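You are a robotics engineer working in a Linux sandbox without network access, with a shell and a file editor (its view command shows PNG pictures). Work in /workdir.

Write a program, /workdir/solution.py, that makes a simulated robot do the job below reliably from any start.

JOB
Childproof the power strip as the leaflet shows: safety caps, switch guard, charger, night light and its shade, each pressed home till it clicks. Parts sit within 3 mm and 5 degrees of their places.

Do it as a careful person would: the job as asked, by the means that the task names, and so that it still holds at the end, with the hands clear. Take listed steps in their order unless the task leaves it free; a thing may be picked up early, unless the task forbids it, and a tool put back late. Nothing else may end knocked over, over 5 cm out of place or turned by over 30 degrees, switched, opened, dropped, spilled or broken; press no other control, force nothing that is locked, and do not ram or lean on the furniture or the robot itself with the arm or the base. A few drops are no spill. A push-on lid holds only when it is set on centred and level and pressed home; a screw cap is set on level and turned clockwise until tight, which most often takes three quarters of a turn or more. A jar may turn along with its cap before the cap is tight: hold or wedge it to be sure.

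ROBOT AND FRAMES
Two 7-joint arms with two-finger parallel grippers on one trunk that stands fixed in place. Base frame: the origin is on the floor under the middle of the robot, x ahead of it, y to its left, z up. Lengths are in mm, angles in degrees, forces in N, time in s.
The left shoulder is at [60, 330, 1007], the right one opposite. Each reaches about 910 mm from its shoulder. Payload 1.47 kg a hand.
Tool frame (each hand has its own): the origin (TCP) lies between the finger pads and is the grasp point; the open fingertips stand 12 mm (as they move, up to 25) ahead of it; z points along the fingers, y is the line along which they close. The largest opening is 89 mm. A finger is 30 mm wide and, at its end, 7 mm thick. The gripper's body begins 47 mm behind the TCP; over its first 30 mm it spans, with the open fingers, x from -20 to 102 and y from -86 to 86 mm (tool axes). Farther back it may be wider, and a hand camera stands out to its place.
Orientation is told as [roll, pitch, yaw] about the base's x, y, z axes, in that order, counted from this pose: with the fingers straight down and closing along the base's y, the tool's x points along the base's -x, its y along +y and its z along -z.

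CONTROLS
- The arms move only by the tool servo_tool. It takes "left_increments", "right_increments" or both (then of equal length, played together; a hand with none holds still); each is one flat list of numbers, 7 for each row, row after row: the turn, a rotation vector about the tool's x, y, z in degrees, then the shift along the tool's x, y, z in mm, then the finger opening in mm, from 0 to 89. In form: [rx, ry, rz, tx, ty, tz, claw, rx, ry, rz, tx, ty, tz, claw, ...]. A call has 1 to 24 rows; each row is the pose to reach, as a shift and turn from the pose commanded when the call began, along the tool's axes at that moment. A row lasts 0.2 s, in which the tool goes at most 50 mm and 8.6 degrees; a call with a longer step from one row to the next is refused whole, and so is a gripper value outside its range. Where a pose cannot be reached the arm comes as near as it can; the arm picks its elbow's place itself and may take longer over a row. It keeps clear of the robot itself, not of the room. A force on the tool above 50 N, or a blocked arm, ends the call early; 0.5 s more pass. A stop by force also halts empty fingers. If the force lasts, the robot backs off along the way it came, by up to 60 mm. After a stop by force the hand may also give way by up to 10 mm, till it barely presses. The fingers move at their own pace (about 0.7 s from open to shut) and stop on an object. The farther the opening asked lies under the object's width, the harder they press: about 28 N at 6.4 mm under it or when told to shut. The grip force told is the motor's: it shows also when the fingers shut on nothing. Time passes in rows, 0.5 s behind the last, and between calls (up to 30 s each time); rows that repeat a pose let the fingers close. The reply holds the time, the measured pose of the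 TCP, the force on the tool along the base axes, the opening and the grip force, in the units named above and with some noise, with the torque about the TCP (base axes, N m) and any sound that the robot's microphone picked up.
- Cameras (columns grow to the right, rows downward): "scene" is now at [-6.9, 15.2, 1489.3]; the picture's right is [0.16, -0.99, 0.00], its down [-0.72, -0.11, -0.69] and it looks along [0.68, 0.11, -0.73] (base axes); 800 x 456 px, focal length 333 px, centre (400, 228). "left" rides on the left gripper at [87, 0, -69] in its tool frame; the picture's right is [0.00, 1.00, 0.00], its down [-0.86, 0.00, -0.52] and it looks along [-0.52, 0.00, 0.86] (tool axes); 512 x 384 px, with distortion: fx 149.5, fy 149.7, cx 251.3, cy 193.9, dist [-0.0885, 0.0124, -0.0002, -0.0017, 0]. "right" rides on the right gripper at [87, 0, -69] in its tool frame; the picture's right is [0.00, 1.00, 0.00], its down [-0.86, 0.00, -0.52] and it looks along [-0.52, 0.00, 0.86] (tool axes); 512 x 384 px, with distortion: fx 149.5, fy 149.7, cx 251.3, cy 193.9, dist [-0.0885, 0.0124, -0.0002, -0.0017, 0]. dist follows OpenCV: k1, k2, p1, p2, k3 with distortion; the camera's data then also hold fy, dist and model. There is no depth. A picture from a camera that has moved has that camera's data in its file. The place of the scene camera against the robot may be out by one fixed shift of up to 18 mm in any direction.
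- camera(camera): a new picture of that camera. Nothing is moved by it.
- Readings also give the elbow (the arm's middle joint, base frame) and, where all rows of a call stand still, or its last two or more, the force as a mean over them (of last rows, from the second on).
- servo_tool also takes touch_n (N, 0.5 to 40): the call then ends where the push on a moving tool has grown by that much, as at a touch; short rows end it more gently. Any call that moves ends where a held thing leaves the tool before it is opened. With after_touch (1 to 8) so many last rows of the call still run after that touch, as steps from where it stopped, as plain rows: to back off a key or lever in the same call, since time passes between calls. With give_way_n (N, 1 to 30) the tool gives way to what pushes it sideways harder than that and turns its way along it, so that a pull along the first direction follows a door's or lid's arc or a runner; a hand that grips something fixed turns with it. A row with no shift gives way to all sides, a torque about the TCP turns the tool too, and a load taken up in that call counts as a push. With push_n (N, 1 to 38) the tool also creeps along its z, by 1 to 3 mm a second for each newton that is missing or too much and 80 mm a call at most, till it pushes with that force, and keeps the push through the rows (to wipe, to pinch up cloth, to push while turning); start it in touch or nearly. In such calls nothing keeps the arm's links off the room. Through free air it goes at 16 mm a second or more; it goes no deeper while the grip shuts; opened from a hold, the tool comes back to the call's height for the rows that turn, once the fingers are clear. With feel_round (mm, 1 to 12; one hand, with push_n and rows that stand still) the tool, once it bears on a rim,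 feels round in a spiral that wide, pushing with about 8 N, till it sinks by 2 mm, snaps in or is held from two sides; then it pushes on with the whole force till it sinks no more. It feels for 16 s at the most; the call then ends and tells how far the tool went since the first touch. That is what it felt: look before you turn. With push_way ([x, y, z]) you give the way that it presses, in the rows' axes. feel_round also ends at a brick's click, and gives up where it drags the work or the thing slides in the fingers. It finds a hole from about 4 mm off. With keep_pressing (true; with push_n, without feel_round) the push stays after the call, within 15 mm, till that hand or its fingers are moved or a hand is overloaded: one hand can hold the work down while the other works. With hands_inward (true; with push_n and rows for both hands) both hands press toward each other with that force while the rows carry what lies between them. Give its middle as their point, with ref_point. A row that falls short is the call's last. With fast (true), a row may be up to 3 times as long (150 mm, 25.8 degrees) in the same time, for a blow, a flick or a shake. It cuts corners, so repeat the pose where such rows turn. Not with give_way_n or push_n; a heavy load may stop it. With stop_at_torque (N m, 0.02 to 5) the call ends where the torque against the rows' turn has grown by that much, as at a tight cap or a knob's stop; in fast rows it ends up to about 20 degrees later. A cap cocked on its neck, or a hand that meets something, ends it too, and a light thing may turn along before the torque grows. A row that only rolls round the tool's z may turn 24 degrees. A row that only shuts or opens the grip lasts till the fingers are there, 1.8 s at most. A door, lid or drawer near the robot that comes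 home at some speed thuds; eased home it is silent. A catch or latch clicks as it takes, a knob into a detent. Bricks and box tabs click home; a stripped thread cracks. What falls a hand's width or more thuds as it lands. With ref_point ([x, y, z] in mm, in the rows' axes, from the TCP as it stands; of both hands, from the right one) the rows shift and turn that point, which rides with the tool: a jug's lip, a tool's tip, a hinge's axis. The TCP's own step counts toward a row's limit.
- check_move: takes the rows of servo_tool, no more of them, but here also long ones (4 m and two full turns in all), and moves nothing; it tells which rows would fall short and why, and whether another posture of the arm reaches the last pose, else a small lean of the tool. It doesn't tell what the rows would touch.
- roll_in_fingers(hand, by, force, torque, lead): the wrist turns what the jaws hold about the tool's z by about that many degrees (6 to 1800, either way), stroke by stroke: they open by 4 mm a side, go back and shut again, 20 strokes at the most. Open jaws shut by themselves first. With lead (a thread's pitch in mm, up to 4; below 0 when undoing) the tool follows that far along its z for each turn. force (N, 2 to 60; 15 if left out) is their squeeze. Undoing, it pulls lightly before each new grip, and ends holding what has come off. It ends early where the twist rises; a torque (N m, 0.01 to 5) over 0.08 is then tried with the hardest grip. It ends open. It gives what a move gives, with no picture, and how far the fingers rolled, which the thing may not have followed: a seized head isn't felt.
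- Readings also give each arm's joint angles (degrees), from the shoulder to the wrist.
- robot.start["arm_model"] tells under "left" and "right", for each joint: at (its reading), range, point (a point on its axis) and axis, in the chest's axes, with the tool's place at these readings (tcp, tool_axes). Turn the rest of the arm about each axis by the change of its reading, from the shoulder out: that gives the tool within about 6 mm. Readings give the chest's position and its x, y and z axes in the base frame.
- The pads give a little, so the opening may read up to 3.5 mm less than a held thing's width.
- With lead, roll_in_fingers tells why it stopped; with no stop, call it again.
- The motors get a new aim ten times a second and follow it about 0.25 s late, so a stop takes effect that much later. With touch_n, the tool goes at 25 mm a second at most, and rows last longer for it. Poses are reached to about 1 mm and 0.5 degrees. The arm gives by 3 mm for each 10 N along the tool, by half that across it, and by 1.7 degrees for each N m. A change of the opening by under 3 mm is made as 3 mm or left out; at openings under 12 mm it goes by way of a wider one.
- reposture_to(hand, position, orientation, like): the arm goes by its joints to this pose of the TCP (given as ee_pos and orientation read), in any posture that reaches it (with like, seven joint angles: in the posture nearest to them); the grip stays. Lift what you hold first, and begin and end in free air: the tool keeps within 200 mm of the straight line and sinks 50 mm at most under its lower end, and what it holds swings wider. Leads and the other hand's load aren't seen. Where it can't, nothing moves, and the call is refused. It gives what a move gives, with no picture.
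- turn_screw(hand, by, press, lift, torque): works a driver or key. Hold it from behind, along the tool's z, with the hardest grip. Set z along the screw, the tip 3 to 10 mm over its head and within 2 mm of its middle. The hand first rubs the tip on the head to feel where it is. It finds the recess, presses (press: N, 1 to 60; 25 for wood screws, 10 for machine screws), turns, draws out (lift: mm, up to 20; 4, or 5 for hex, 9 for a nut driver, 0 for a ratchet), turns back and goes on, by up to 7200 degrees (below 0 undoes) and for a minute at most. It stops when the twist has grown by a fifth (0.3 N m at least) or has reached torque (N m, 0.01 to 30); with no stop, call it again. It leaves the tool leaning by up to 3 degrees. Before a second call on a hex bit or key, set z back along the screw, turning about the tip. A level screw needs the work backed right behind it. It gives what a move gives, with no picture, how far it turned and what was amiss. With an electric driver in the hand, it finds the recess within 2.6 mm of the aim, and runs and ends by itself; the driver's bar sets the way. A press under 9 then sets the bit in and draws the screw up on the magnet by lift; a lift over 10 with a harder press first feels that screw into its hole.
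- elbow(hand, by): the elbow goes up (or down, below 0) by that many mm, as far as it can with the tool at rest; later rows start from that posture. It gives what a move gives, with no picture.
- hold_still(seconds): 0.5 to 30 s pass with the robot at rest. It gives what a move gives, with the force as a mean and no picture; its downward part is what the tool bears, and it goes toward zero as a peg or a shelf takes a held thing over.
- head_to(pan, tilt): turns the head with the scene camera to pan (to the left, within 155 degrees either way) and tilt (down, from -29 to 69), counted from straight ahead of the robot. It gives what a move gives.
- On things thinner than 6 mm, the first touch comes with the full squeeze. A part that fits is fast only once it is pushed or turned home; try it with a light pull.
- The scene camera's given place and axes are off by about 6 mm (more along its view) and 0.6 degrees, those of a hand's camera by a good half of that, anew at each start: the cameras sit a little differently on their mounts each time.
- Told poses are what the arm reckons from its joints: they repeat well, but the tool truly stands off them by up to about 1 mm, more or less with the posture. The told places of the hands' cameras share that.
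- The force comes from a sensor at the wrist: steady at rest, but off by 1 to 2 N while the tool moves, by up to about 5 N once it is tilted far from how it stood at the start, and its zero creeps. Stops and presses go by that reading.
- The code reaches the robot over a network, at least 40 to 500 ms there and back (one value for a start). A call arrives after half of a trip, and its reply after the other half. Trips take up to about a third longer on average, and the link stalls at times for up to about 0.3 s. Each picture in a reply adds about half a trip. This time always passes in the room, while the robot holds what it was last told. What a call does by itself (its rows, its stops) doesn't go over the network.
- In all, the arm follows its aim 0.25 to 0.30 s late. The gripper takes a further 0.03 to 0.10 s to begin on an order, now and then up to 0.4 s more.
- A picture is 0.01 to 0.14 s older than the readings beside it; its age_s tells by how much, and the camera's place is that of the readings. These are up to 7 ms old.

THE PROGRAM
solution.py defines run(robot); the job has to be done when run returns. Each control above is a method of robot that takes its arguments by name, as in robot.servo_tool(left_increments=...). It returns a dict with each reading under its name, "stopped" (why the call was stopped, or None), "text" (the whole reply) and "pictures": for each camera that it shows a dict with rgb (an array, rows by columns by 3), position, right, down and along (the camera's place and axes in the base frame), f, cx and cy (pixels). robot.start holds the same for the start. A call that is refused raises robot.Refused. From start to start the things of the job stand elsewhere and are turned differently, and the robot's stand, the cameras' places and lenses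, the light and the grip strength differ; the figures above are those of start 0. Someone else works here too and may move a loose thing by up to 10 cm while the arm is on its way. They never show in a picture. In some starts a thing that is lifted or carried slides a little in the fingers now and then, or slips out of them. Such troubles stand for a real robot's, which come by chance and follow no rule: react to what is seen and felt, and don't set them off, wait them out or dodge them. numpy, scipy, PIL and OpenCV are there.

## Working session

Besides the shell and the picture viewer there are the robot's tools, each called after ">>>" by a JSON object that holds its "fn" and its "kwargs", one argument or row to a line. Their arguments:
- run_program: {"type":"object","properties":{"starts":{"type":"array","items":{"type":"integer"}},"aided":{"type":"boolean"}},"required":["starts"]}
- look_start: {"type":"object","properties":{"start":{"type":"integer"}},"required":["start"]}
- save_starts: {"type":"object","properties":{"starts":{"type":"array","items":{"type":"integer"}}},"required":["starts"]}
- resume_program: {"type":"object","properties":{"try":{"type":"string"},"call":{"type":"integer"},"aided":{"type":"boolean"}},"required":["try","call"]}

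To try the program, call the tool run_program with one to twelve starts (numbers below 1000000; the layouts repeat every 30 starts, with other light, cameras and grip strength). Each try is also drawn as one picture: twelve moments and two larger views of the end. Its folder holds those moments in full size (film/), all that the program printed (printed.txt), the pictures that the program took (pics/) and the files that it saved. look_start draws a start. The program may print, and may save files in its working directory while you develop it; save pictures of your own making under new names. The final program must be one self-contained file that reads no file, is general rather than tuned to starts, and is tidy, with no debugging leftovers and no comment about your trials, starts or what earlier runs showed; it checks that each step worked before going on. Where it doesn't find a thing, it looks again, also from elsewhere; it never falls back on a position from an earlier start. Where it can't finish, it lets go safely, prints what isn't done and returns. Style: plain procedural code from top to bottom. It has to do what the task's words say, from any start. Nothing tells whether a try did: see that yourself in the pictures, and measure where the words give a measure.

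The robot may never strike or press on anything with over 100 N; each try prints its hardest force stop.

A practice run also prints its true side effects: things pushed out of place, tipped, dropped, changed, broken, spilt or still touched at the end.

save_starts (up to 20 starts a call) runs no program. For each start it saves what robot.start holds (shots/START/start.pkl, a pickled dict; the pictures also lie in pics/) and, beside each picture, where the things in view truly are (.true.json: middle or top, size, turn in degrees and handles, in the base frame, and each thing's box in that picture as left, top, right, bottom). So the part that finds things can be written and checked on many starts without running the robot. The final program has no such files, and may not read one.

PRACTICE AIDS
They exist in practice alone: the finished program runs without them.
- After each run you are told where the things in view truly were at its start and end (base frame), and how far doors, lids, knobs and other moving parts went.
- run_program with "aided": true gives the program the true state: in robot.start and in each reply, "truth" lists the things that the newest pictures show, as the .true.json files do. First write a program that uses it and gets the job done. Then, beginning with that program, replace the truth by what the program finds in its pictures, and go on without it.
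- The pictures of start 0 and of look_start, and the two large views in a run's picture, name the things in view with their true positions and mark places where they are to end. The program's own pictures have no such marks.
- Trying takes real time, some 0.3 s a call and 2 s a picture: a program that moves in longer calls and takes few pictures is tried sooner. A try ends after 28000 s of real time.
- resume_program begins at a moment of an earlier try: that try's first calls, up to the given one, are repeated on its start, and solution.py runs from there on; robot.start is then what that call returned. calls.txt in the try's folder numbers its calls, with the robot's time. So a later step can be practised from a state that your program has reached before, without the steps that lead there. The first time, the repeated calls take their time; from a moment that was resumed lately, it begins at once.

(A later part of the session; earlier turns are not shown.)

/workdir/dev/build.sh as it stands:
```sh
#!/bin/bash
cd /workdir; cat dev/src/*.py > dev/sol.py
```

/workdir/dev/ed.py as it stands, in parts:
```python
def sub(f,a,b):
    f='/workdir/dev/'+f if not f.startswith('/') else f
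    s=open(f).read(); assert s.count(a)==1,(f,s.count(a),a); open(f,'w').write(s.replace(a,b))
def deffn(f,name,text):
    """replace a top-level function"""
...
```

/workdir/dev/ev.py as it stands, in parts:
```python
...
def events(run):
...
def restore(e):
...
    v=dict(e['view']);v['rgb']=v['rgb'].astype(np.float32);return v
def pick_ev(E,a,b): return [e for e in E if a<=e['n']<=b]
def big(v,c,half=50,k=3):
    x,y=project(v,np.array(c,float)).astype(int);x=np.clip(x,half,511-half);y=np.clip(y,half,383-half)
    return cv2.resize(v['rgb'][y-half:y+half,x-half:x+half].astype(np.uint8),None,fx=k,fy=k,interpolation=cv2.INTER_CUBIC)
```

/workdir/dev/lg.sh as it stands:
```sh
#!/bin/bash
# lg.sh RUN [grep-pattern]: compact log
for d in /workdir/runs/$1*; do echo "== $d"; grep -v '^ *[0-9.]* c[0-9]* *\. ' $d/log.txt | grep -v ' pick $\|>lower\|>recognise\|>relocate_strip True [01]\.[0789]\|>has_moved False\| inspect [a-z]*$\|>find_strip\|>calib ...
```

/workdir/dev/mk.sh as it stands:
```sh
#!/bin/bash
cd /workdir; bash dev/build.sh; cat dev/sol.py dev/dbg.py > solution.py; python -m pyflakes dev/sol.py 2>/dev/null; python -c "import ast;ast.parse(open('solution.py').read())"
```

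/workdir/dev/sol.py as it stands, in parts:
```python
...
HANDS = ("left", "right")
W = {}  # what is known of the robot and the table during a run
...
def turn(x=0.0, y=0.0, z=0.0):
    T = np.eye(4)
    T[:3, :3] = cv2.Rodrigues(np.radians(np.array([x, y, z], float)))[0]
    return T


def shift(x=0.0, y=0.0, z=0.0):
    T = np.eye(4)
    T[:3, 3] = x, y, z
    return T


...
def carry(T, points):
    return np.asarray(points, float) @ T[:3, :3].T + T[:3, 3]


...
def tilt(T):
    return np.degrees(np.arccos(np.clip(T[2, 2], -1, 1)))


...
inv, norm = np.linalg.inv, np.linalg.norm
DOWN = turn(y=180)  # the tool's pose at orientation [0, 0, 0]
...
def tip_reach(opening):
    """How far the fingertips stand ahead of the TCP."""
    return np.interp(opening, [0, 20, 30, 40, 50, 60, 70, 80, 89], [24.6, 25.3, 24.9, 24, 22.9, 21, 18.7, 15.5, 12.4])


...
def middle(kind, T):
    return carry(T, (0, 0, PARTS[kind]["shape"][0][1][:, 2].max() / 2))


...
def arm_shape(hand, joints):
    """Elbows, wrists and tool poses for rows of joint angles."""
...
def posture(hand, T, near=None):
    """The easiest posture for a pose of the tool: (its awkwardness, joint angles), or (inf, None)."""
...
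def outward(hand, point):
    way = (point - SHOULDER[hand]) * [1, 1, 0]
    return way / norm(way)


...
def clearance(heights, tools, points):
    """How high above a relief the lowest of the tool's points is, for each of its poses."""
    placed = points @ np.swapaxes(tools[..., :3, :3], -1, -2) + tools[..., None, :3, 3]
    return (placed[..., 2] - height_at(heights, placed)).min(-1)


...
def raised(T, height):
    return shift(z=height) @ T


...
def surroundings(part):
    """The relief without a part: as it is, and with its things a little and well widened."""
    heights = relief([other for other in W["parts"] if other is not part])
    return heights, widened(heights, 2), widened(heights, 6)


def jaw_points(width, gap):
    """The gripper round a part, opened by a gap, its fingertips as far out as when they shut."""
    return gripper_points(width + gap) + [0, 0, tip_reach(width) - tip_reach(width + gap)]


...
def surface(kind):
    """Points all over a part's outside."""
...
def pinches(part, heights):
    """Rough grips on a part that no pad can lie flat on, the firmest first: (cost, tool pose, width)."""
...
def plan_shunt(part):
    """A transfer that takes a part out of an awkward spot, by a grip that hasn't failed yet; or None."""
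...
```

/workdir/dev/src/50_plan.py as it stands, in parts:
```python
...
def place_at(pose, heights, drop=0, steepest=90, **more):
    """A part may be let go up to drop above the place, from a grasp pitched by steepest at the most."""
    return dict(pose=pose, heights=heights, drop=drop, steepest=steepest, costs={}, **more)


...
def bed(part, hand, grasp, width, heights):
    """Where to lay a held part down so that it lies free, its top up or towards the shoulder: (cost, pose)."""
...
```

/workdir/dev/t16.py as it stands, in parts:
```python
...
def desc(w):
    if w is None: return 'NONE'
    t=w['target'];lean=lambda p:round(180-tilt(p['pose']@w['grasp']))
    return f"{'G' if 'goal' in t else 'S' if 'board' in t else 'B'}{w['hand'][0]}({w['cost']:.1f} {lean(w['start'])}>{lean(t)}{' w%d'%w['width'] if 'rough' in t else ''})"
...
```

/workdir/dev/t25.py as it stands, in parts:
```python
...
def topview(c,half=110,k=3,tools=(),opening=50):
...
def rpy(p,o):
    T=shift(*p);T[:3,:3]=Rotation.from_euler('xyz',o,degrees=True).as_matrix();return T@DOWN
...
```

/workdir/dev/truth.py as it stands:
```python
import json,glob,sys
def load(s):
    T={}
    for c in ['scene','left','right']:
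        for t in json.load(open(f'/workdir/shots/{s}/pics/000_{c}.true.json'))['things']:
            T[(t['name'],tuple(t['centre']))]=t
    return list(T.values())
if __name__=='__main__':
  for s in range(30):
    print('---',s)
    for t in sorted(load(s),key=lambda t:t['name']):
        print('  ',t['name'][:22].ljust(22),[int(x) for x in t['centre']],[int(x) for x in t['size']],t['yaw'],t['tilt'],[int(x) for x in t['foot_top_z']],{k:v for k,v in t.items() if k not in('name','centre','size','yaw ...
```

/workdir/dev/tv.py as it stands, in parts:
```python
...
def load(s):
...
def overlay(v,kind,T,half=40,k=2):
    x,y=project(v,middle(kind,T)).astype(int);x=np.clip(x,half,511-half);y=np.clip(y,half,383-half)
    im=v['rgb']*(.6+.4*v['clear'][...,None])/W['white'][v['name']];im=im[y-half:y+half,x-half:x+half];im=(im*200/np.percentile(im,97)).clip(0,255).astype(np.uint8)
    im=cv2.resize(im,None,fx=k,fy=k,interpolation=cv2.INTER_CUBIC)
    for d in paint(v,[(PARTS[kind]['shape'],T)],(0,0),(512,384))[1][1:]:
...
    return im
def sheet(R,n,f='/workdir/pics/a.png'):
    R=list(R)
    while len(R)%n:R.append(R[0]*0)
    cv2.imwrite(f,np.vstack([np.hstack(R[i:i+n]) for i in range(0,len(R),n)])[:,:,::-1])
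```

```bash
cd /workdir/dev; cat t25.py; cat t24.py; cat ev.py tv.py; bash lg.sh 018_start0 | tail -30; python -c "
from truth import load
for t in load(0): print(t)"
```

```text
from ev import *
def topview(c,half=110,k=3,tools=(),opening=50):
    H=relief(W['parts']);im=cv2.applyColorMap(((H-735)*2.5).clip(0,255).astype(np.uint8),cv2.COLORMAP_TURBO)[:,:,::-1].copy()
    im=cv2.resize(im,None,fx=2*k,fy=2*k,interpolation=cv2.INTER_NEAREST)
    for T in tools:
        P=carry(T,gripper_points(opening));cl=P[:,2]-height_at(H,P)
        for p,q in zip(P,cl):
            if q<15: cv2.circle(im,tuple(int(x) for x in (cells(p)+.5)*2*k),2,(255,255,255) if q>3 else (255,0,0),-1)
    x,y=(cells(np.array(c))*2*k).astype(int);im=np.pad(im,((half*k,)*2,(half*k,)*2,(0,0)))
    return np.rot90(im[y:y+2*half*k,x:x+2*half*k])[:,::-1][:,:]
def rpy(p,o):
    T=shift(*p);T[:3,:3]=Rotation.from_euler('xyz',o,degrees=True).as_matrix();return T@DOWN
if __name__=='__main__':
    E=events('018_start3');e=pick_ev(E,135,135)[0];v=restore(e)
    T=rpy([594.6,-377.5,785.7],[2.1,71.8,-128.2]);c,q=posture('right',T);el,wr,_=arm_shape('right',q[None]);print(q,el,wr,T[:3,:3],carry(T,[[0,0,-250],[87,0,-69]]),W['others']['bin'][1][:3,3])
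    a=topview(T[:3,3],330,1,[T]);a1=v['rgb'].astype(np.uint8)
    E=events('018_start0');e=pick_ev(E,237,237)[0];v=restore(e)
    b=topview((847,-249,0));b1=v['rgb'].astype(np.uint8)
    cv2.imwrite('../pics/a.png',np.hstack([a,b,np.vstack([a1[:330],b1[:330]])])[:,:,::-1])
from ev import *
# t24.py run:a-b ... : crops of inspection views with the believed part
R=[]
for arg in sys.argv[1:]:
    run,r,k=arg.split(':');a,b=map(int,r.split('-'));E=pick_ev(events(run),a,b)
    for e in E[:8]:
        v=restore(e);tt=[t for t in e['truth'] if t['name'].endswith(k)];ps=[p for p in W['parts'] if p['kind']==k and p['seat'] is None]
        if not ps: continue
        p=min(ps,key=lambda p:norm(p['pose'][:3,3]-eye(v)[:3,3]));c=middle(k,p['pose']);f=focus(v,c)
        m=f['maps'];col=PARTS[k]['shape'][0][0]
        R.append(np.vstack([big(v,c,50,2),big(dict(v,rgb=np.dstack([m[col],m['pin'],m[col]*0])*255*(.4+.6*f['clear'][...,None])),c,50,2)]))
sheet(R,8)
from tv import *
import glob
def events(run):
    d=sorted(glob.glob(f"/workdir/runs/{run}*"),key=len)[0];return [pickle.loads(e) for e in pickle.load(open(d+'/views.pkl','rb'))]
def restore(e):
    W.clear();W.update(e['state']);W['parts']=[dict(p) for p in W['parts']];W['others']=W['others'] if isinstance(W['others'],dict) else dict(enumerate(W['others']));update_relief()
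    v=dict(e['view']);v['rgb']=v['rgb'].astype(np.float32);return v
def pick_ev(E,a,b): return [e for e in E if a<=e['n']<=b]
def big(v,c,half=50,k=3):
    x,y=project(v,np.array(c,float)).astype(int);x=np.clip(x,half,511-half);y=np.clip(y,half,383-half)
    return cv2.resize(v['rgb'][y-half:y+half,x-half:x+half].astype(np.uint8),None,fx=k,fy=k,interpolation=cv2.INTER_CUBIC)
import sys,glob,pickle,time;sys.path.insert(0,'/workdir/dev')
from sol import *
import sol
np.set_printoptions(precision=2,suppress=True,linewidth=200)
def toolpose(st,h): 
    T=np.eye(4);T[:3,:3]=Rotation.from_euler('xyz',st[h+'_orientation'],degrees=True).as_matrix();T=T@DOWN;T[:3,3]=st[h+'_ee_pos'];return T
def load(s):
    D=pickle.load(open(f'/workdir/runs/008_start{s}/data.pkl','rb'))
    W.clear();W.update(table=740.,mount={k:np.eye(4) for k in('scene','left','right')},white={})
    V=[]
    for l in D['L']:
        h=l['cam'];v=make_view(h,l['pic']) if h=='scene' else make_view(h,l['pic'],toolpose(l['state'],h),l['state'][h+'_grip_width'])
        v['tag']=l['tag'];V.append(v)
    for h in W['mount']:
        c=np.median([wood_colour(v) for v in V if v['name']==h and v['tag'] in('scene','survey')],0)/[1.21,1,.66];W['white'][h]=c/c[1]
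    return V,D['T']
def labels(v):
    m=colours(v);im=np.zeros(v['rgb'].shape)
    for k,c in dict(white=(255,255,255),black=(90,0,140),teal=(0,200,200),orange=(255,120,0),yellow=(255,255,0),wood=(60,45,25)).items(): im+=m[k][...,None]*c
    return (im.clip(0,255)*(.5+.5*v['clear'][...,None])).astype(np.uint8)
STARTS=[0,1,3,7,13,16,19,21,24,28]
if __name__=='__main__':
    R=[]
    for s in(1,13,24,28):
        V,T=load(s);print(W['white']);S=[v for v in V if v['tag']=='survey']
        R.append(np.hstack([S[3]['rgb'][:260].astype(np.uint8),labels(S[3])[:260],labels(S[6])[:260]]))
    cv2.imwrite('pics/a.png',np.vstack(R)[:,:,::-1])
def prep(s):
    V,T=load(s)
    S=[v for v in V if v['tag'] in('scene','survey')]
    sc,W['strip']=find_strip(S)
    near=[v for v in V if v['tag']=='cal' or v['tag']=='survey' and norm(v['told'][:3,3]-W['strip'][:3,3])<300]
    calibrate(near)
    for h in W['mount']: balance(h,[v for v in V if v['name']==h and v['tag'] in('scene','survey','cal')])
    for v in V: v.pop('maps',None)
    return V,T
def full(s):
    import os
    V,T=prep(s);f=f'/tmp/layb{s}.pkl'
    if not os.path.exists(f):
        S=[v for v in V if v['tag']=='survey'];pickle.dump((find_boards(S),find_bin(S)|find_leaflet(S)),open(f,'wb'))
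    W['boards'],W['others']=pickle.load(open(f,'rb'));W['ground']=relief();W['top']=find_top([v for v in V if v['tag']=='survey']);W['parts']=[]
    return V,T
CZ=dict(cap=-4.5,light=9.5,charger=11,guard=9,shade=16.5)
def overlay(v,kind,T,half=40,k=2):
    x,y=project(v,middle(kind,T)).astype(int);x=np.clip(x,half,511-half);y=np.clip(y,half,383-half)
    im=v['rgb']*(.6+.4*v['clear'][...,None])/W['white'][v['name']];im=im[y-half:y+half,x-half:x+half];im=(im*200/np.percentile(im,97)).clip(0,255).astype(np.uint8)
    im=cv2.resize(im,None,fx=k,fy=k,interpolation=cv2.INTER_CUBIC)
    for d in paint(v,[(PARTS[kind]['shape'],T)],(0,0),(512,384))[1][1:]:
        cv2.polylines(im,[(((d[3]-[x-half,y-half]+.5)*k-.5)*16).astype(np.int32)],True,(255,0,255) if PARTS[kind]["shape"][d[4]][2] is not None else (255,0,0),1,cv2.LINE_AA,4)
    return im
def sheet(R,n,f='/workdir/pics/a.png'):
    R=list(R)
    while len(R)%n:R.append(R[0]*0)
    cv2.imwrite(f,np.vstack([np.hstack(R[i:i+n]) for i in range(0,len(R),n)])[:,:,::-1])
c229 >plan_shunt NONE
c233 >inspect True charger@[ 847. -248.3 759.7] y90 t89 ERR[ 0. 0.7 -1.3] dy179 dt-1 q0.70 sure True views 2
c233 >plan NONE
c233 >plan_shunt NONE
c237 >inspect True charger@[ 847.3 -248. 760.1] y90 t89 ERR[ 0.3 1. -0.9] dy179 dt-1 q0.71 sure True views 2
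c237 >plan NONE
c237 >plan_shunt NONE
c241 >inspect True charger@[ 847.1 -248.1 760. ] y90 t89 ERR[ 0.1 0.9 -1. ] dy179 dt-1 q0.68 sure True views 2
c241 >plan NONE
c241 >plan_shunt NONE
c250 >inspect True charger@[ 846.9 -248.2 760.7] y90 t91 ERR[-0.1 0.8 -0.3] dy179 dt1 q0.64 sure False views 4
c250 >plan NONE
c250 >plan_shunt NONE
c255 >inspect True charger@[ 847.4 -248.2 759.4] y89 t87 ERR[ 0.4 0.8 -1.6] dy178 dt-3 q0.75 sure True views 2
c255 >plan NONE
c255 >plan_shunt NONE
c260 >inspect True light@[680.4 514.9 762.3] y26 t46 ERR[ 0.4 -0.1 0.3] dy3 dt0 q0.63 sure True views 2
c260 >plan GOAL left cost 3.4 lean 46>0 w42 to [669.7 76.3 786.2]
c269 >pick True light@[679.9 514.9 762.3] y24 t46 ERR[-0.1 -0.1 0.3] dy1 dt0 w 42.0
c269 install [-30. 34. 0.]
c272 >check_hold light@[669.6 76.6 840.6] y134 t0 ERR[ 0.6 0.6 -0.4] dy0 dt0 || fit 0.83 ERR[-0.3 -0.4 -2.9] dy0 dt1 pitch 1.7
c277 >install True
c282 >inspect True shade@[815.3 320. 783.1] y2 t0 ERR[ 0.3 -0. 1.1] dy0 dt0 q0.99 sure True views 2
c282 >plan GOAL left cost 3.5 lean 15>15 w42 to [670.2 76. 810.2]
c290 >pick True shade@[815.2 320. 783.1] y3 t0 ERR[ 0.2 -0. 1.1] dy-0 dt0 w 42.0
c290 install [-30. 34. 24.]
c292 >check_hold shade@[671. 76.9 866.6] y-46 t0 ERR[-0. -0.1 0.6] dy0 dt0 || fit 0.80 ERR[-0.6 0.5 0.2] dy0 dt0 pitch 0.3
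c305 press_on_top 
c318 >press_on_top -0.4
c318 >install True
{'name': 'power strip', 'centre': [674.0, 121.0, 767.0], 'size': [236.0, 140.0, 55.0], 'yaw': 134.0, 'tilt': 0, 'foot_top_z': [740.0, 795.0], 'box': [391, 198, 467, 256]}
{'name': 'outlet safety cap', 'centre': [655.0, 415.0, 761.0], 'size': [34.0, 36.0, 31.0], 'yaw': -86.0, 'tilt': 0, 'foot_top_z': [746.0, 777.0], 'box': [488, 221, 510, 229]}
{'name': 'outlet safety cap', 'centre': [700.0, 325.0, 761.0], 'size': [34.0, 36.0, 31.0], 'yaw': 3.0, 'tilt': 0, 'foot_top_z': [746.0, 777.0], 'box': [459, 229, 475, 237]}
{'name': 'outlet safety cap', 'centre': [857.0, -7.0, 752.0], 'size': [34.0, 36.0, 31.0], 'yaw': -30.0, 'tilt': 55, 'foot_top_z': [728.0, 776.0], 'box': [375, 255, 383, 264]}
{'name': 'outlet safety cap', 'centre': [654.0, -262.0, 752.0], 'size': [34.0, 36.0, 31.0], 'yaw': 56.0, 'tilt': 57, 'foot_top_z': [729.0, 775.0], 'box': [331, 219, 345, 233]}
{'name': 'switch guard', 'centre': [815.0, -180.0, 775.0], 'size': [30.0, 38.0, 18.0], 'yaw': -78.0, 'tilt': 0, 'foot_top_z': [766.0, 784.0]}
{'name': 'wall charger', 'centre': [847.0, -249.0, 761.0], 'size': [38.0, 40.0, 62.0], 'yaw': -88.0, 'tilt': 90, 'foot_top_z': [740.0, 782.0]}
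{'name': 'plug-in night light', 'centre': [680.0, 515.0, 762.0], 'size': [42.0, 44.0, 59.0], 'yaw': 23.0, 'tilt': 46, 'foot_top_z': [726.0, 799.0], 'box': [504, 222, 515, 234]}
{'name': 'night light shade', 'centre': [815.0, 320.0, 782.0], 'size': [42.0, 42.0, 33.0], 'yaw': -90.0, 'tilt': 0, 'foot_top_z': [766.0, 799.0], 'box': [440, 247, 455, 258]}
{'name': 'left plug parts board', 'centre': [730.0, 370.0, 753.0], 'size': [200.0, 260.0, 26.0], 'yaw': -90.0, 'tilt': 0, 'foot_top_z': [740.0, 766.0], 'box': [425, 209, 516, 257]}
```

```bash
cd /workdir/dev; cat > t26.py <<'E'
from t25 import *
E=events('018_start0');es=pick_ev(E,229,256)[:6];R=[]
for e in es:
    v=restore(e);p=[p for p in W['parts'] if p['kind']=='charger'][0];c=middle('charger',p['pose'])
    R.append(big(v,c,50,3))
for e in es:
    v=restore(e);p=[p for p in W['parts'] if p['kind']=='charger'][0]
    R.append(overlay(v,'charger',p['pose'],50,3))
b=topview((847,-249,0),100,3)
S=np.vstack([np.hstack(R[:3]),np.hstack(R[3:6])])
cv2.imwrite('../pics/a.png',np.hstack([S,b])[:,:,::-1]);print(p['pose'])
E
python t26.py
```

```text
[[   0.01   -0.02    1.    836.26]
 [   1.     -0.03   -0.01 -247.91]
 [   0.03    1.      0.02  759.92]
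 [   0.      0.      0.      1.  ]]
```

View /workdir/pics/a.png

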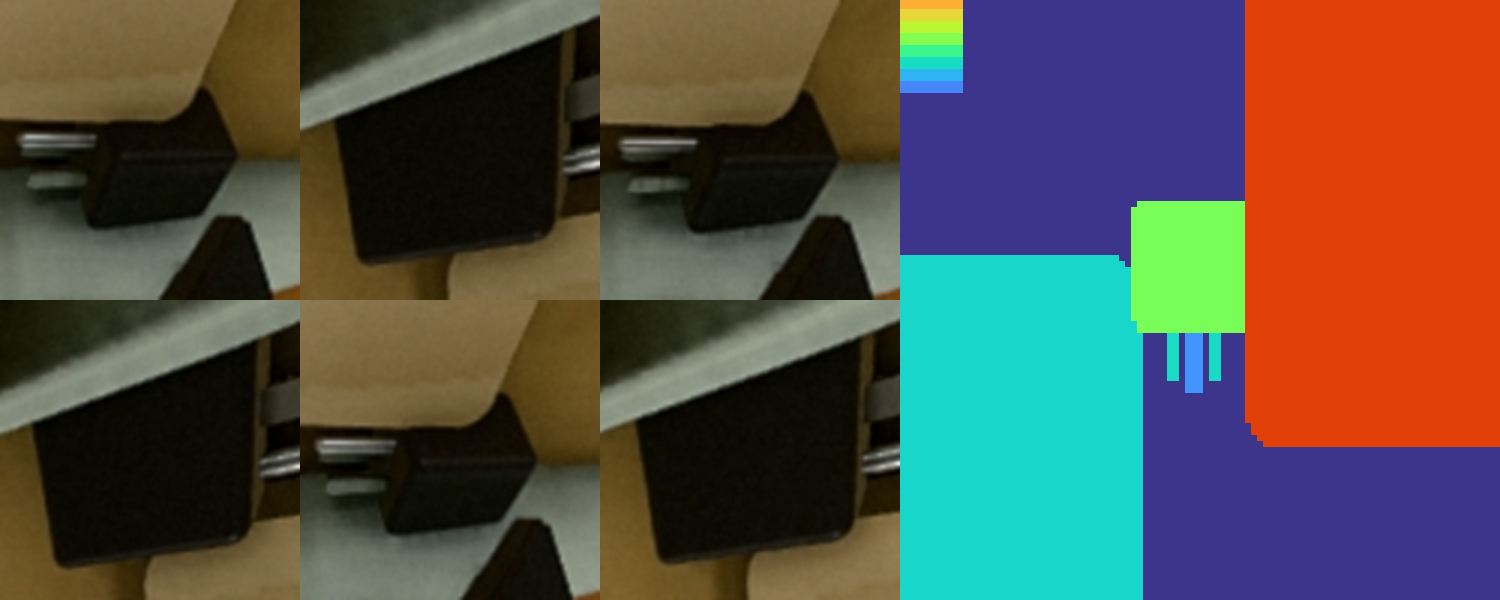

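```bash
cd /workdir/dev; cat ed.py; cp sol.py /tmp/sol_old.py; python - <<'E'
from ed import *
deffn('src/50_plan.py','pinches','''def pinches(part, heights):
    """Rough grips on a part that no pad can lie flat on, the firmest first: (cost, tool pose, width)."""
    cloud, centre, found = carry(part["pose"], surface(part["kind"])), middle(part["kind"], part["pose"]), []
    level_axis = part["pose"][:3, abs(part["pose"][2, :2]).argmin()]
    yaws = np.degrees(np.arctan2(level_axis[1], level_axis[0])) + np.arange(0, 360, 15)
    for yaw, pitch, offset in itertools.product(yaws, range(-60, 61, 15), range(-18, 19, 6)):
        for depth in range(10, -15, -2):
            tips = shift(*centre) @ turn(z=yaw) @ shift(offset, 0, -depth) @ turn(y=pitch) @ DOWN
            x, y, z = local = carry(inv(tips), cloud).T
            passed, gripped = y[(abs(x) < 17) & (z < 2)], local.T[(abs(x) < 15) & (z < 0) & (z > -35)]
            if len(gripped) <= 10:
                break
            width = round(np.ptp(passed))
            T = tips @ shift(0, (passed.max() + passed.min()) / 2, -tip_reach(width))
            slack = width - np.ptp(gripped[:, 1])
            if slack < 4 and clearance(heights[1], T, jaw_points(width, 9)) > 1.2:
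                ends = [gripped[s * gripped[:, 1] > (s * gripped[:, 1]).max() - 0.8] for s in (1, -1)]
                skew = norm((ends[0].mean(0) - ends[1].mean(0))[::2]) / width
                found.append((6 * skew + abs(slack) + 3 / min(map(len, ends)) ** 0.5 + (pitch / 50) ** 2, T, width))
                break
    return sorted(found, key=lambda entry: entry[0])
''')
E
bash mk.sh; time python t16.py
```

```text
def sub(f,a,b):
    f='/workdir/dev/'+f if not f.startswith('/') else f
    s=open(f).read(); assert s.count(a)==1,(f,s.count(a),a); open(f,'w').write(s.replace(a,b))
def deffn(f,name,text):
    """replace a top-level function"""
    import re
    f='/workdir/dev/'+f;s=open(f).read()
    m=re.search(r'^(@functools.cache\n)?def '+name+r'\(.*?(?=\n\n\n|\n*\Z)',s,re.S|re.M);assert m,name
    if text is None: s=s[:m.start()]+s[m.end():].lstrip('\n')
    else: s=s[:m.start()]+text.strip('\n')+s[m.end():]
    open(f,'w').write(s)
0 b1 |ca0 Gl(1.6 0>0) |ca0 Gl(1.8 0>0) |ca55 Br(2.0 60>60 w34) Gl(3.5 55>0) |ca57 Br(0.3 0>0 w36) Gl(5.4 57>0) |gu0 Gr(3.8 15>15) |ch90 Br(0.6 15>15 w38) Sl(8.6 60>30) Gl(1.1 0>0) |li46 Gl(3.4 46>0) |sh0 Gl(3.5 15>15) 9 s
1 b2 |ca57 Gl(6.9 57>0) |ca16 Gl(1.7 16>0) |ca0 Gl(2.0 0>0) |ca55 Gl(5.0 40>15) |gu0 Sr(4.6 15>15) Gl(2.5 15>15) |ch0 Gr(2.1 15>15) |li90 Sl(7.4 60>30) Gl(1.9 0>0) |sh0 Gl(3.0 15>15) 8 s
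2 b1 |ca57 Sl(7.1 42>15) Gl(1.5 0>0) |ca0 Gl(1.6 0>0) |ca57 Gr(3.7 57>0) |ca0 Gr(2.3 0>0) |gu0 Gr(2.6 15>15) |ch0 Gr(1.3 0>0) |li0 Gl(1.5 0>0) |sh0 Gl(2.3 0>0) 4 s
3 b2 |ca0 Gl(1.6 0>0) |ca0 Gl(1.7 0>0) |ca55 Gr(5.9 40>15) |ca57 Br(1.1 0>0 w36) Gr(4.2 42>15) |gu0 Gr(1.5 0>0) |ch77 Sr(6.6 32>45) Gr(2.0 15>15) |li46 Gl(3.1 46>0) |sh0 Gl(1.7 0>0) 9 s
4 b2 |ca14 Gl(3.6 14>0) |ca0 Gl(1.8 0>0) |ca0 Gl(3.4 15>15) |ca0 Gr(3.5 15>15) |gu0 Sr(5.1 15>15) Gl(2.6 15>15) |ch0 Gr(3.4 15>15) |li0 Gl(3.2 15>15) |sh0 Gl(3.6 15>15) 3 s
5 b2 |ca55 Gl(3.3 55>0) |ca57 Gl(5.4 42>15) |ca57 Sr(8.6 3>60) Gr(1.9 0>0) |ca57 Sr(6.8 57>0) Gl(2.0 0>0) |gu0 Gr(5.7 30>30) |ch0 Gr(2.0 15>15) |li0 Gl(1.5 0>0) |sh0 Gl(1.8 0>0) 6 s
6 b2 |ca0 Gl(1.5 0>0) |ca55 Gl(3.3 55>0) |ca0 Gr(1.7 0>0) |ca0 Gr(2.4 0>0) |gu0 Gr(2.7 15>15) |ch0 Gr(1.3 0>0) |li90 Sl(5.1 45>45) Gl(1.3 0>0) |sh0 Gl(2.0 0>0) 6 s
7 b2 |ca0 Gl(1.4 0>0) |ca0 Gl(1.6 0>0) |ca57 Gr(4.8 57>0) |ca0 Gr(2.4 0>0) |gu0 Gr(2.9 15>15) |ch90 Br(0.6 15>15 w42) Sr(5.0 60>30) Gr(1.3 0>0) |li90 Sl(5.2 45>45) Gl(1.2 0>0) |sh0 Gl(1.8 0>0) 11 s
8 b1 |ca0 Gl(1.5 0>0) |ca0 Gl(1.7 0>0) |ca55 Gr(3.3 55>0) |ca0 Gr(3.5 15>15) |gu0 Gr(4.6 30>30) |ch0 Gr(1.9 15>15) |li48 Gl(2.7 48>0) |sh0 Gl(1.8 0>0) 3 s
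9 b1 |ca0 Gl(1.4 0>0) |ca57 Gl(4.9 42>15) |ca57 Gr(3.6 57>0) |ca57 Br(1.1 0>0 w36) Sr(5.0 57>0) Gl(1.9 0>0) |gu0 Gr(2.4 15>15) |ch0 Gr(1.5 0>0) |li0 Gl(1.4 0>0) |sh0 Gl(1.8 0>0) 7 s
10 b1 |ca0 Gl(1.4 0>0) |ca0 Gl(1.7 0>0) |ca57 Gl(3.8 57>0) |ca0 Gr(1.9 0>0) |gu0 Gr(2.4 15>15) |ch90 Sr(5.4 30>60) Gl(1.1 0>0) |li0 Gl(1.5 0>0) |sh0 Gl(1.9 0>0) 6 s
11 b2 |ca57 Sl(7.1 57>0) Gl(1.6 0>0) |ca0 Gl(1.8 0>0) |ca0 Gr(1.7 0>0) |ca57 Br(1.1 0>0 w36) Gr(4.2 42>15) |gu0 Gr(1.4 0>0) |ch0 Gr(2.1 15>15) |li0 Gl(1.4 0>0) |sh0 Gl(1.9 0>0) 6 s
12 b2 |ca0 Gl(1.7 0>0) |ca0 Gl(2.3 0>0) |ca16 Gr(2.8 16>0) |ca57 Sr(6.2 57>0) Gr(3.8 15>15) |gu0 Gr(1.6 0>0) |ch0 Gr(4.2 30>30) |li0 Gl(1.4 0>0) |sh0 Gl(1.9 0>0) 5 s
13 b1 |ca57 Gl(4.5 42>15) |ca57 Gl(4.9 42>15) |ca0 Gr(2.5 0>0) |ca57 Gr(4.8 42>15) |gu0 Gr(1.7 0>0) |ch0 Gl(1.9 15>15) |li90 Sl(4.9 45>45) Gl(1.0 0>0) |sh0 Gl(1.6 0>0) 4 s
14 b2 |ca57 Gl(3.6 57>0) |ca0 Gl(1.9 0>0) |ca55 Gr(3.3 55>0) |ca0 Gr(1.8 0>0) |gu0 Gr(2.1 0>0) |ch0 Gr(1.2 0>0) |li90 Sl(6.0 30>60) Gl(2.1 15>15) |sh0 Gl(3.1 15>15) 5 s
15 b1 |ca57 Sl(7.7 42>15) Gl(1.4 0>0) |ca4 Gl(1.8 4>0) |ca0 Gr(1.7 0>0) |ca0 Gr(2.3 0>0) |gu0 Gr(3.1 15>15) |ch0 Gr(1.3 0>0) |li0 Gl(1.5 0>0) |sh0 Gl(1.8 0>0) 4 s
16 b2 |ca16 Gl(3.6 22>15) |ca55 Gl(3.3 55>0) |ca0 Gl(2.1 0>0) |ca67 Br(1.2 15>15 w35) Sr(6.4 67>0) Gl(3.5 15>15) |gu0 Gr(2.4 15>15) |ch0 Gl(4.7 30>30) |li0 Gl(1.5 0>0) |sh0 Gl(2.3 0>0) 7 s
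17 b2 |ca0 Gl(1.6 0>0) |ca0 Gl(1.7 0>0) |ca57 Sr(8.3 42>15) Gl(2.1 0>0) |ca57 Gr(4.3 42>15) |gu0 Gr(1.6 0>0) |ch0 Gr(4.6 30>30) |li0 Gl(1.3 0>0) |sh0 Gl(1.7 0>0) 5 s
18 b2 |ca55 Bl(1.0 0>0 w34) Gl(3.2 55>0) |ca0 Gl(1.8 0>0) |ca0 Gr(1.7 0>0) |ca57 Gr(4.1 42>15) |gu0 Gr(2.9 15>15) |ch0 Gr(1.4 0>0) |li90 Bl(0.6 30>30 w42) Sl(5.5 45>45) Gl(2.0 15>15) |sh0 Gl(3.1 15>15) 10 s
19 b2 |ca57 Gl(6.2 57>0) |ca57 Bl(1.1 0>0 w36) Gl(3.5 57>0) |ca57 Sr(7.0 12>45) Gr(1.7 0>0) |ca0 Gr(3.4 15>15) |gu0 Gr(1.5 0>0) |ch90 Sr(5.7 30>60) Gr(2.0 15>15) |li48 Gl(3.5 33>15) |sh0 Gl(1.9 0>0) 13 s
20 b1 |ca0 Gl(1.5 0>0) |ca0 Gl(1.7 0>0) |ca57 Gr(3.5 57>0) |ca0 Gr(3.5 15>15) |gu0 Gr(4.6 30>30) |ch90 Gr(5.7 60>30) |li0 Gl(1.5 0>0) |sh0 Gl(1.9 0>0) 4 s
21 b2 |ca57 Sl(7.2 42>15) Gr(2.5 0>0) |ca57 Sl(6.6 57>0) Gr(3.3 0>0) |ca57 Sr(8.0 42>15) Gr(3.1 15>15) |ca57 Sr(6.4 57>0) Gr(3.3 15>15) |gu0 Gr(1.5 0>0) |ch0 Gr(1.4 0>0) |li90 Sr(5.3 45>45) Gr(1.3 0>0) |sh0 Gr(3.6 15>15) 17 s
22 b2 |ca16 Gl(2.0 16>0) |ca0 Gl(1.6 0>0) |ca57 Sr(6.7 57>0) Gl(2.0 0>0) |ca57 Br(1.5 0>0 w36) Gr(4.2 57>0) |gu0 Gr(2.4 15>15) |ch0 Gl(2.6 15>15) |li90 Bl(0.3 0>0 w42) Sl(5.0 60>30) Gl(1.1 0>0) |sh0 Gl(1.7 0>0) 13 s
23 b1 |ca57 Gl(3.4 57>0) |ca0 Gl(1.8 0>0) |ca0 Gr(1.8 0>0) |ca0 Gr(3.3 15>15) |gu0 Gr(3.5 15>15) |ch90 Br(0.4 0>0 w38) Gr(5.3 60>30) |li0 Gl(2.9 15>15) |sh0 Gl(3.1 15>15) 4 s
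24 b2 |ca0 Gl(1.6 0>0) |ca57 Sl(7.0 3>60) Gl(1.8 0>0) |ca0 Gr(1.7 0>0) |ca57 Sr(8.8 57>0) Gr(3.3 15>15) |gu0 Gr(5.0 30>30) |ch0 Gr(1.9 15>15) |li135 Bl(0.3 0>45 w42) Sl(6.1 45>45) Gl(3.0 15>15) |sh0 Gl(3.0 15>15) 10 s
25 b0 |ca57 Gl(3.5 57>0) |ca57 Gl(4.2 42>15) |ca0 Gl(1.9 0>0) |ca0 Gl(4.0 15>15) |gu0 Br(0.3 15>15 w30) Gl(5.8 30>30) |ch0 Gl(2.6 15>15) |li90 Bl(1.2 30>30 w24) Bl(0.3 0>0 w42) Bl(0.3 0>0 w42) Bl(0.3 0>0 w42) |sh0 Gl(2.5 15>15) 9 s
26 b1 |ca0 Gl(1.6 0>0) |ca16 Gl(1.8 16>0) |ca55 Bl(1.0 0>0 w34) Gl(3.4 55>0) |ca0 Sr(5.5 0>0) Gl(4.1 15>15) |gu0 Sr(4.1 15>15) Gl(1.7 0>0) |ch0 Gr(3.9 30>30) |li90 Sl(6.1 45>45) Gl(2.5 0>0) |sh0 Gl(3.0 15>15) 13 s
27 b1 |ca55 Gl(3.1 55>0) |ca0 Gl(1.8 0>0) |ca55 Sl(6.7 10>45) Gl(1.8 0>0) |ca57 Gr(4.1 42>15) |gu0 Gr(1.5 0>0) |ch0 Gr(2.2 15>15) |li0 Gl(1.4 0>0) |sh0 Gl(1.8 0>0) 4 s
28 b2 |ca57 Bl(1.5 0>0 w36) Gl(3.3 57>0) |ca0 Gl(1.7 0>0) |ca67 Gr(5.1 52>15) |ca57 Gr(4.9 42>15) |gu0 Gr(5.4 30>30) |ch90 Br(0.3 0>0 w38) Sr(5.0 60>30) Gr(1.3 0>0) |li90 Sl(5.5 45>45) Gl(1.9 0>0) |sh0 Gl(2.7 0>0) 15 s
29 b2 |ca57 Gl(5.9 57>0) |ca16 Gl(1.9 16>0) |ca0 Gl(1.8 0>0) |ca57 Sr(5.2 57>0) Gl(1.8 0>0) |gu0 Gl(5.1 30>30) |ch0 Gl(2.0 15>15) |li0 Gl(1.4 0>0) |sh0 Gl(1.8 0>0) 5 s
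real	3m46.677s
user	3m46.377s
sys	0m0.352s
```

```bash
cd /workdir/dev; cat > t26.py <<'E'
from t25 import *
from t16 import desc
E=events('018_start0');e=pick_ev(E,237,237)[0];v=restore(e)
p=[p for p in W['parts'] if p['kind']=='charger'][0];p.update(failed=[],sure=True)
t0=time.time();P=pinches(p,surroundings(p));print(time.time()-t0,len(P))
for c,T,w in P[:8]: print(round(c,2),w,T[:3,3],T[:3,1],round(180-tilt(T)),[round(posture(h,raised(T,20))[0],1) for h in HANDS])
w=plan_shunt(p);print(desc(w))
if w: cv2.imwrite('../pics/a.png',topview((847,-249,0),100,3,[p['pose']@w['grasp']],w['width']+9)[:,:,::-1])
E
python t26.py
```

```text
2.9864227771759033 42
1.04 42 [ 857.4  -235.39  796.01] [-1.    0.01  0.  ] 15 [inf, inf]
1.05 42 [ 857.28 -247.24  792.82] [-1.    0.01  0.  ] 0 [inf, inf]
1.05 42 [ 857.28 -247.24  792.82] [ 1.   -0.01  0.  ] 0 [inf, inf]
1.09 42 [ 857.41 -229.08  796.01] [-1.    0.01  0.  ] 15 [inf, inf]
1.09 42 [ 857.41 -229.08  796.01] [ 1.   -0.01  0.  ] 15 [inf, inf]
1.1 42 [ 857.42 -235.24  792.82] [-1.    0.01  0.  ] 0 [inf, inf]
1.1 42 [ 857.42 -235.24  792.82] [ 1.   -0.01  0.  ] 0 [inf, inf]
1.1 42 [ 857.35 -241.24  792.82] [-1.    0.01  0.  ] 0 [inf, inf]
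NONE
```

```bash
cd /workdir/dev; cat > t27.py <<'E'
from t25 import *
E=events('018_start0');seen={}
for e in pick_ev(E,225,256):
    for t in e['truth']: seen[t['name']]=t
for k,t in seen.items():
    if 'bin' in k or 'board' in k or 'charger' in k: print(t)
v=restore(pick_ev(E,237,237)[0]);print(W['others']['bin'][1],W['boards'])
R=[restore(e)['rgb'].astype(np.uint8)[:300] for e in pick_ev(E,229,256)[:2]]
R+=[restore(e)['rgb'].astype(np.uint8)[:300] for e in E[4:8]]
sheet(R,3)
E
python t27.py
```

```text
{'name': 'wall charger', 'centre': [847.0, -249.0, 761.0], 'size': [38.0, 40.0, 62.0], 'yaw': -89.0, 'tilt': 90, 'foot_top_z': [740.0, 782.0]}
{'name': 'right plug parts board', 'centre': [730.0, -130.0, 753.0], 'size': [200.0, 260.0, 26.0], 'yaw': -90.0, 'tilt': 0, 'foot_top_z': [740.0, 766.0]}
{'name': 'small laundry bin', 'centre': [905.0, -386.0, 777.0], 'size': [230.0, 210.0, 75.0], 'yaw': -90.0, 'tilt': 0, 'foot_top_z': [740.0, 815.0]}
[[   1.     -0.      0.    906.19]
 [   0.      1.      0.   -383.89]
 [   0.      0.      1.    815.  ]
 [   0.      0.      0.      1.  ]] [array([[  1.  ,  -0.  ,   0.  , 729.81],
       [  0.  ,   1.  ,   0.  , 370.01],
       [  0.  ,   0.  ,   1.  , 766.  ],
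       [  0.  ,   0.  ,   0.  ,   1.  ]]), array([[   1.  ,   -0.  ,    0.  ,  729.7 ],
       [   0.  ,    1.  ,    0.  , -129.74],
       [   0.  ,    0.  ,    1.  ,  766.  ],
       [   0.  ,    0.  ,    0.  ,    1.  ]])]
```

View /workdir/pics/a.png

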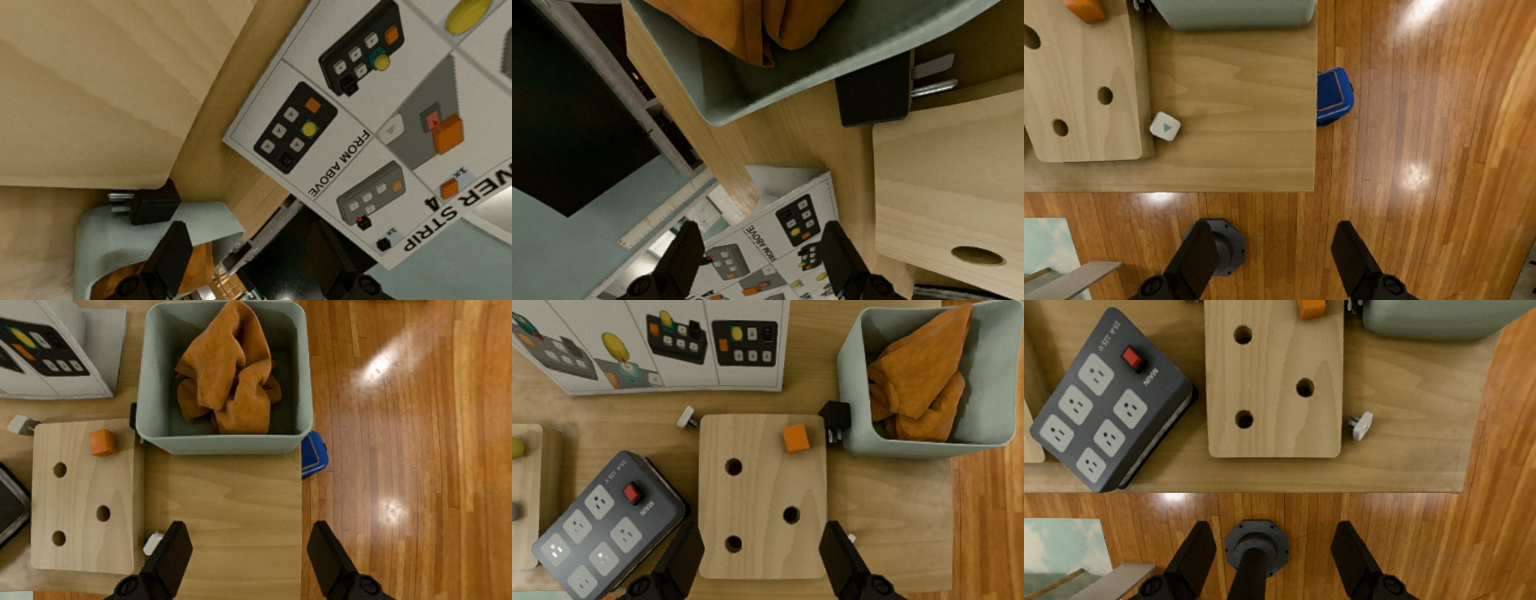

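```bash
cd /workdir/dev; python - <<'E'
from ed import *
deffn('src/50_plan.py','pinches','''def pinches(part, heights, roll):
    """Rough grips on a part that no pad can lie flat on, the firmest first: (cost, hand, tool pose, width)."""
    cloud, centre, found = carry(part["pose"], surface(part["kind"])), middle(part["kind"], part["pose"]), []
    level_axis = part["pose"][:3, abs(part["pose"][2, :2]).argmin()]
    yaws = np.degrees(np.arctan2(level_axis[1], level_axis[0])) + np.arange(0, 360, 15)
    for yaw, pitch in itertools.product(yaws, range(-60, 61, 15)):
        aim = turn(z=yaw) @ turn(x=roll) @ turn(y=pitch) @ DOWN
        spots = {hand: centre + 5 * outward(hand, centre) - 22 * aim[:3, 2] + [0, 0, 25] for hand in HANDS}
        hands = [hand for hand in HANDS if posture(hand, shift(*spots[hand]) @ aim)[0] < np.inf]
        for offset in range(-18, 19, 2 if roll else 6) if hands else ():
            for depth in range(10, -15, -2):
                tips = shift(*(centre + turn(z=yaw)[:3, :3] @ (offset, 0, -depth))) @ aim
                x, y, z = local = carry(inv(tips), cloud).T
                passed, gripped = y[(abs(x) < 17) & (z < 2)], local.T[(abs(x) < 15) & (z < 0) & (z > -35)]
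                if len(gripped) <= 10:
                    break
                width = round(np.ptp(passed))
                T = tips @ shift(0, (passed.max() + passed.min()) / 2, -tip_reach(width))
                slack = width - np.ptp(gripped[:, 1])
                if slack < 4 and clearance(heights[0 if roll else 1], T, jaw_points(width, 9)) > 1.2:
                    ends = [gripped[s * gripped[:, 1] > (s * gripped[:, 1]).max() - 0.8] for s in (1, -1)]
                    skew = norm((ends[0].mean(0) - ends[1].mean(0))[::2]) / width
                    cost = 6 * skew + abs(slack) + 3 / min(map(len, ends)) ** 0.5 + (pitch / 50) ** 2
                    found += [(cost, hand, T, width) for hand in hands]
                    break
    return sorted(found, key=lambda entry: entry[0])
''')
deffn('src/50_plan.py','plan_shunt','''def plan_shunt(part):
    """A transfer that takes a part out of an awkward spot, by a grip that hasn't failed yet; or None."""
    heights, tried, passed = surroundings(part), [], part["failed"].count("pinch")
    for cost, hand, T, width in (grip for roll in (0, 20, -20) for grip in pinches(part, heights, roll)):
        spare = shift(*(5 * outward(hand, T[:3, 3])))
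        if all(abs(T[:3, 1] @ axis) < 0.99 for axis in tried) and posture(hand, spare @ raised(T, 20))[0] < np.inf:
            grasp = inv(part["pose"]) @ T
            pose = bed(part, hand, grasp, width, heights)[1]
            if pose is not None and len(tried) < passed:
                tried.append(T[:3, 1])
            elif pose is not None:
                return dict(cost=cost, hand=hand, grasp=grasp, width=width, start=place_at(part["pose"], heights),
                            target=place_at(pose, heights, rough=True), key="pinch")
    return None
''')
E
bash mk.sh; cat > t26.py <<'E'
from t25 import *
from t16 import desc
E=events('018_start0');e=pick_ev(E,237,237)[0];v=restore(e)
p=[p for p in W['parts'] if p['kind']=='charger'][0];p.update(failed=[],sure=True);P0=p['pose']
for spin in (0,90):
  p['pose']=P0@turn(z=spin);print(p['pose'][:3,1])
  for roll in (0,20,-20,25,-25):
    t0=time.time();P=pinches(p,surroundings(p),roll);print(roll,round(time.time()-t0),len(P))
    for c,h,T,w in P[:4]: print('  ',round(c,2),w,T[:3,3],T[:3,1],round(180-tilt(T)),[round(posture(h,raised(T,20))[0],1) for h in HANDS])
p['pose']=P0
w=plan_shunt(p);print(desc(w))
if w: cv2.imwrite('../pics/a.png',topview((847,-249,0),100,3,[p['pose']@w['grasp']],w['width']+9)[:,:,::-1])
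E
python t26.py
```

```text
[-0.06 -0.06  1.  ]
0 1 0
20 2 2
   2.7 60 [ 841.68 -249.05  789.43] [ 0.94 -0.01  0.34] 20 [inf, np.float64(4.3)]
   2.75 60 [ 841.7  -247.05  789.43] [ 0.94 -0.01  0.34] 20 [inf, np.float64(4.3)]
-20 2 2
   2.7 60 [ 841.68 -249.05  789.43] [-0.94  0.01 -0.34] 20 [inf, np.float64(4.5)]
   2.75 60 [ 841.7  -247.05  789.43] [-0.94  0.01 -0.34] 20 [inf, np.float64(4.5)]
25 2 0
-25 2 0
[-0.01 -1.   -0.06]
0 1 0
20 2 2
   1.9 64 [ 840.57 -247.04  786.04] [ 0.94 -0.01  0.34] 20 [inf, np.float64(4.3)]
   3.8 64 [ 840.4  -236.07  786.45] [0.91 0.23 0.34] 25 [inf, np.float64(4.4)]
-20 2 2
   1.9 64 [ 840.57 -247.04  786.04] [-0.94  0.01 -0.34] 20 [inf, np.float64(4.5)]
   3.8 64 [ 840.4  -236.07  786.45] [-0.91 -0.23 -0.34] 25 [inf, np.float64(4.6)]
25 2 1
   5.41 60 [ 836.02 -236.94  786.64] [0.88 0.22 0.42] 29 [inf, np.float64(4.1)]
-25 2 1
   5.41 60 [ 836.02 -236.94  786.64] [-0.88 -0.22 -0.42] 29 [inf, np.float64(4.4)]
Br(2.7 20>20 w60)
```

```bash
cd /workdir/dev; python - <<'E'
from ed import *
sub('src/50_plan.py','itertools.product(yaws, range(-60, 61, 15)):','itertools.product(yaws, range(-60, 61, 5 if roll else 15)):')
E
bash mk.sh; sed -i 's/(0,20,-20,25,-25)/(20,)/' t26.py; python t26.py
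```

```text
[-0.06 -0.06  1.  ]
20 6 6
   1.77 61 [ 843.   -247.26  785.57] [ 0.94 -0.01  0.34] 21 [inf, np.float64(4.4)]
   2.57 69 [ 842.12 -237.23  776.38] [0.91 0.23 0.34] 21 [inf, np.float64(4.4)]
   2.7 60 [ 841.68 -249.05  789.43] [ 0.94 -0.01  0.34] 20 [inf, np.float64(4.3)]
   2.75 60 [ 841.7  -247.05  789.43] [ 0.94 -0.01  0.34] 20 [inf, np.float64(4.3)]
[-0.01 -1.   -0.06]
20 6 5
   1.9 64 [ 840.57 -247.04  786.04] [ 0.94 -0.01  0.34] 20 [inf, np.float64(4.3)]
   2.15 64 [ 843.17 -247.32  778.9 ] [ 0.94 -0.01  0.34] 21 [inf, np.float64(4.4)]
   2.39 66 [ 843.02 -236.94  777.46] [0.91 0.23 0.34] 21 [inf, np.float64(4.5)]
   3.29 66 [ 842.54 -237.37  779.01] [0.91 0.23 0.34] 22 [inf, np.float64(4.4)]
Br(1.8 21>21 w61)
```

```bash
cd /workdir/dev; cat lr.sh; bash lr.sh 018_start3 128 150 | cut -c1-230; cat > t28.py <<'E'
from t25 import *
E=events('018_start3');e=pick_ev(E,135,135)[0];v=restore(e)
T=rpy([594.6,-377.5,785.7],[2.1,71.8,-128.2])
for up in (0,25,60,90):
    c,q=posture('right',raised(T,up))
    if q is not None: el,wr,_=arm_shape('right',q[None]);print(up,c,q,el,wr)
E
python t28.py; grep -n "joint" ../runs/018_start3/calls.txt | head -3; sed -n 135,140p ../runs/018_start3/calls.txt | cut -c1-250
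```

```text
#!/bin/bash
# lr.sh RUN from to : raw log between calls
awk -v a=$2 -v b=$3 '{n=substr($2,2)+0} n>=a && n<=b' /workdir/runs/$1/log.txt | sed 's/^ *[0-9.]* //; s/  */ /g; s/the force on the tool changed by as much as was asked/TOUCH/; s/ ([a-z]* hand)//' | cut -c1-${4:-200}
c128 >recognise n1 q0.89 lead 333 cap@[ 617.7 -354. 752.1] y50 t57 ERR[ 0.7 -0. 0.1] dy-0 dt0
c130 >recognise n2 q0.77 lead 309 cap@[ 617.7 -354. 752.2] y50 t57 ERR[ 0.7 -0. 0.2] dy-0 dt0
c130 >inspect True cap@[ 617.7 -354. 752.2] y50 t57 ERR[ 0.7 -0. 0.2] dy-0 dt0 q0.77 sure True views 2
c130 >plan GOAL right cost 6.0 lean 72>15 w36 to [690.3 37.8 785.3]
c130 pick 
c135 >has_moved False like 0.94 share 0.91
c137 . servo r {'touch_n': 4} [594.6, -377.5, 785.7] [2.1, 71.8, -128.2] F [ 0.2 0.1 -0.5] w 51.6 10: the arm was blocked (hand on something outside) 
c137 >lower 17.0
c138 >pick False cap@[ 617.6 -354. 752.2] y50 t57 ERR[0.6 0. 0.2] dy-0 dt0 w 51.6
c138 inspect cap
c143 >recognise n1 q0.90 lead 303 cap@[ 616. -354.8 751.8] y50 t57 ERR[-1. -0.8 -0.2] dy-0 dt0
c145 >recognise n2 q0.77 lead 252 cap@[ 616.1 -354.4 751.3] y50 t57 ERR[-0.9 -0.4 -0.7] dy-0 dt0
c145 >inspect True cap@[ 616.1 -354.4 751.3] y50 t57 ERR[-0.9 -0.4 -0.7] dy-0 dt0 q0.77 sure True views 2
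c145 >plan STAND right cost 6.5 lean 57>0 w36 to [ 600. -275.9 766. ]
c145 pick 
c150 >has_moved False like 0.90 share 0.64
0 4.153443911896603 [ -60.36   42.97   36.72  121.52   81.12   47.67 -156.  ] [[ 201.29 -514.83 1192.69]] [[ 432.4  -519.04  928.33]]
25 3.8444671734548237 [-40.08  58.93   7.28 101.09 -94.95 -65.71  21.  ] [[ 276.88 -503.78 1113.62]] [[ 449.7  -591.02  820.64]]
60 3.6099574644758508 [-35.54  53.14   2.03 103.54 -92.55 -69.46  24.  ] [[ 277.45 -483.03 1140.8 ]] [[ 452.8  -593.02  857.13]]
90 3.6425786150331083 [ -51.44   51.37   21.16  104.13 -104.63  -58.22   30.  ] [[ 236.54 -521.07 1151.68]] [[ 458.91 -596.71  890.64]]
135 218.4 s camera
136 219.3 s servo_tool
137 222.9 s servo_tool
138 223.9 s servo_tool
139 225.3 s servo_tool
140 226.3 s servo_tool
```

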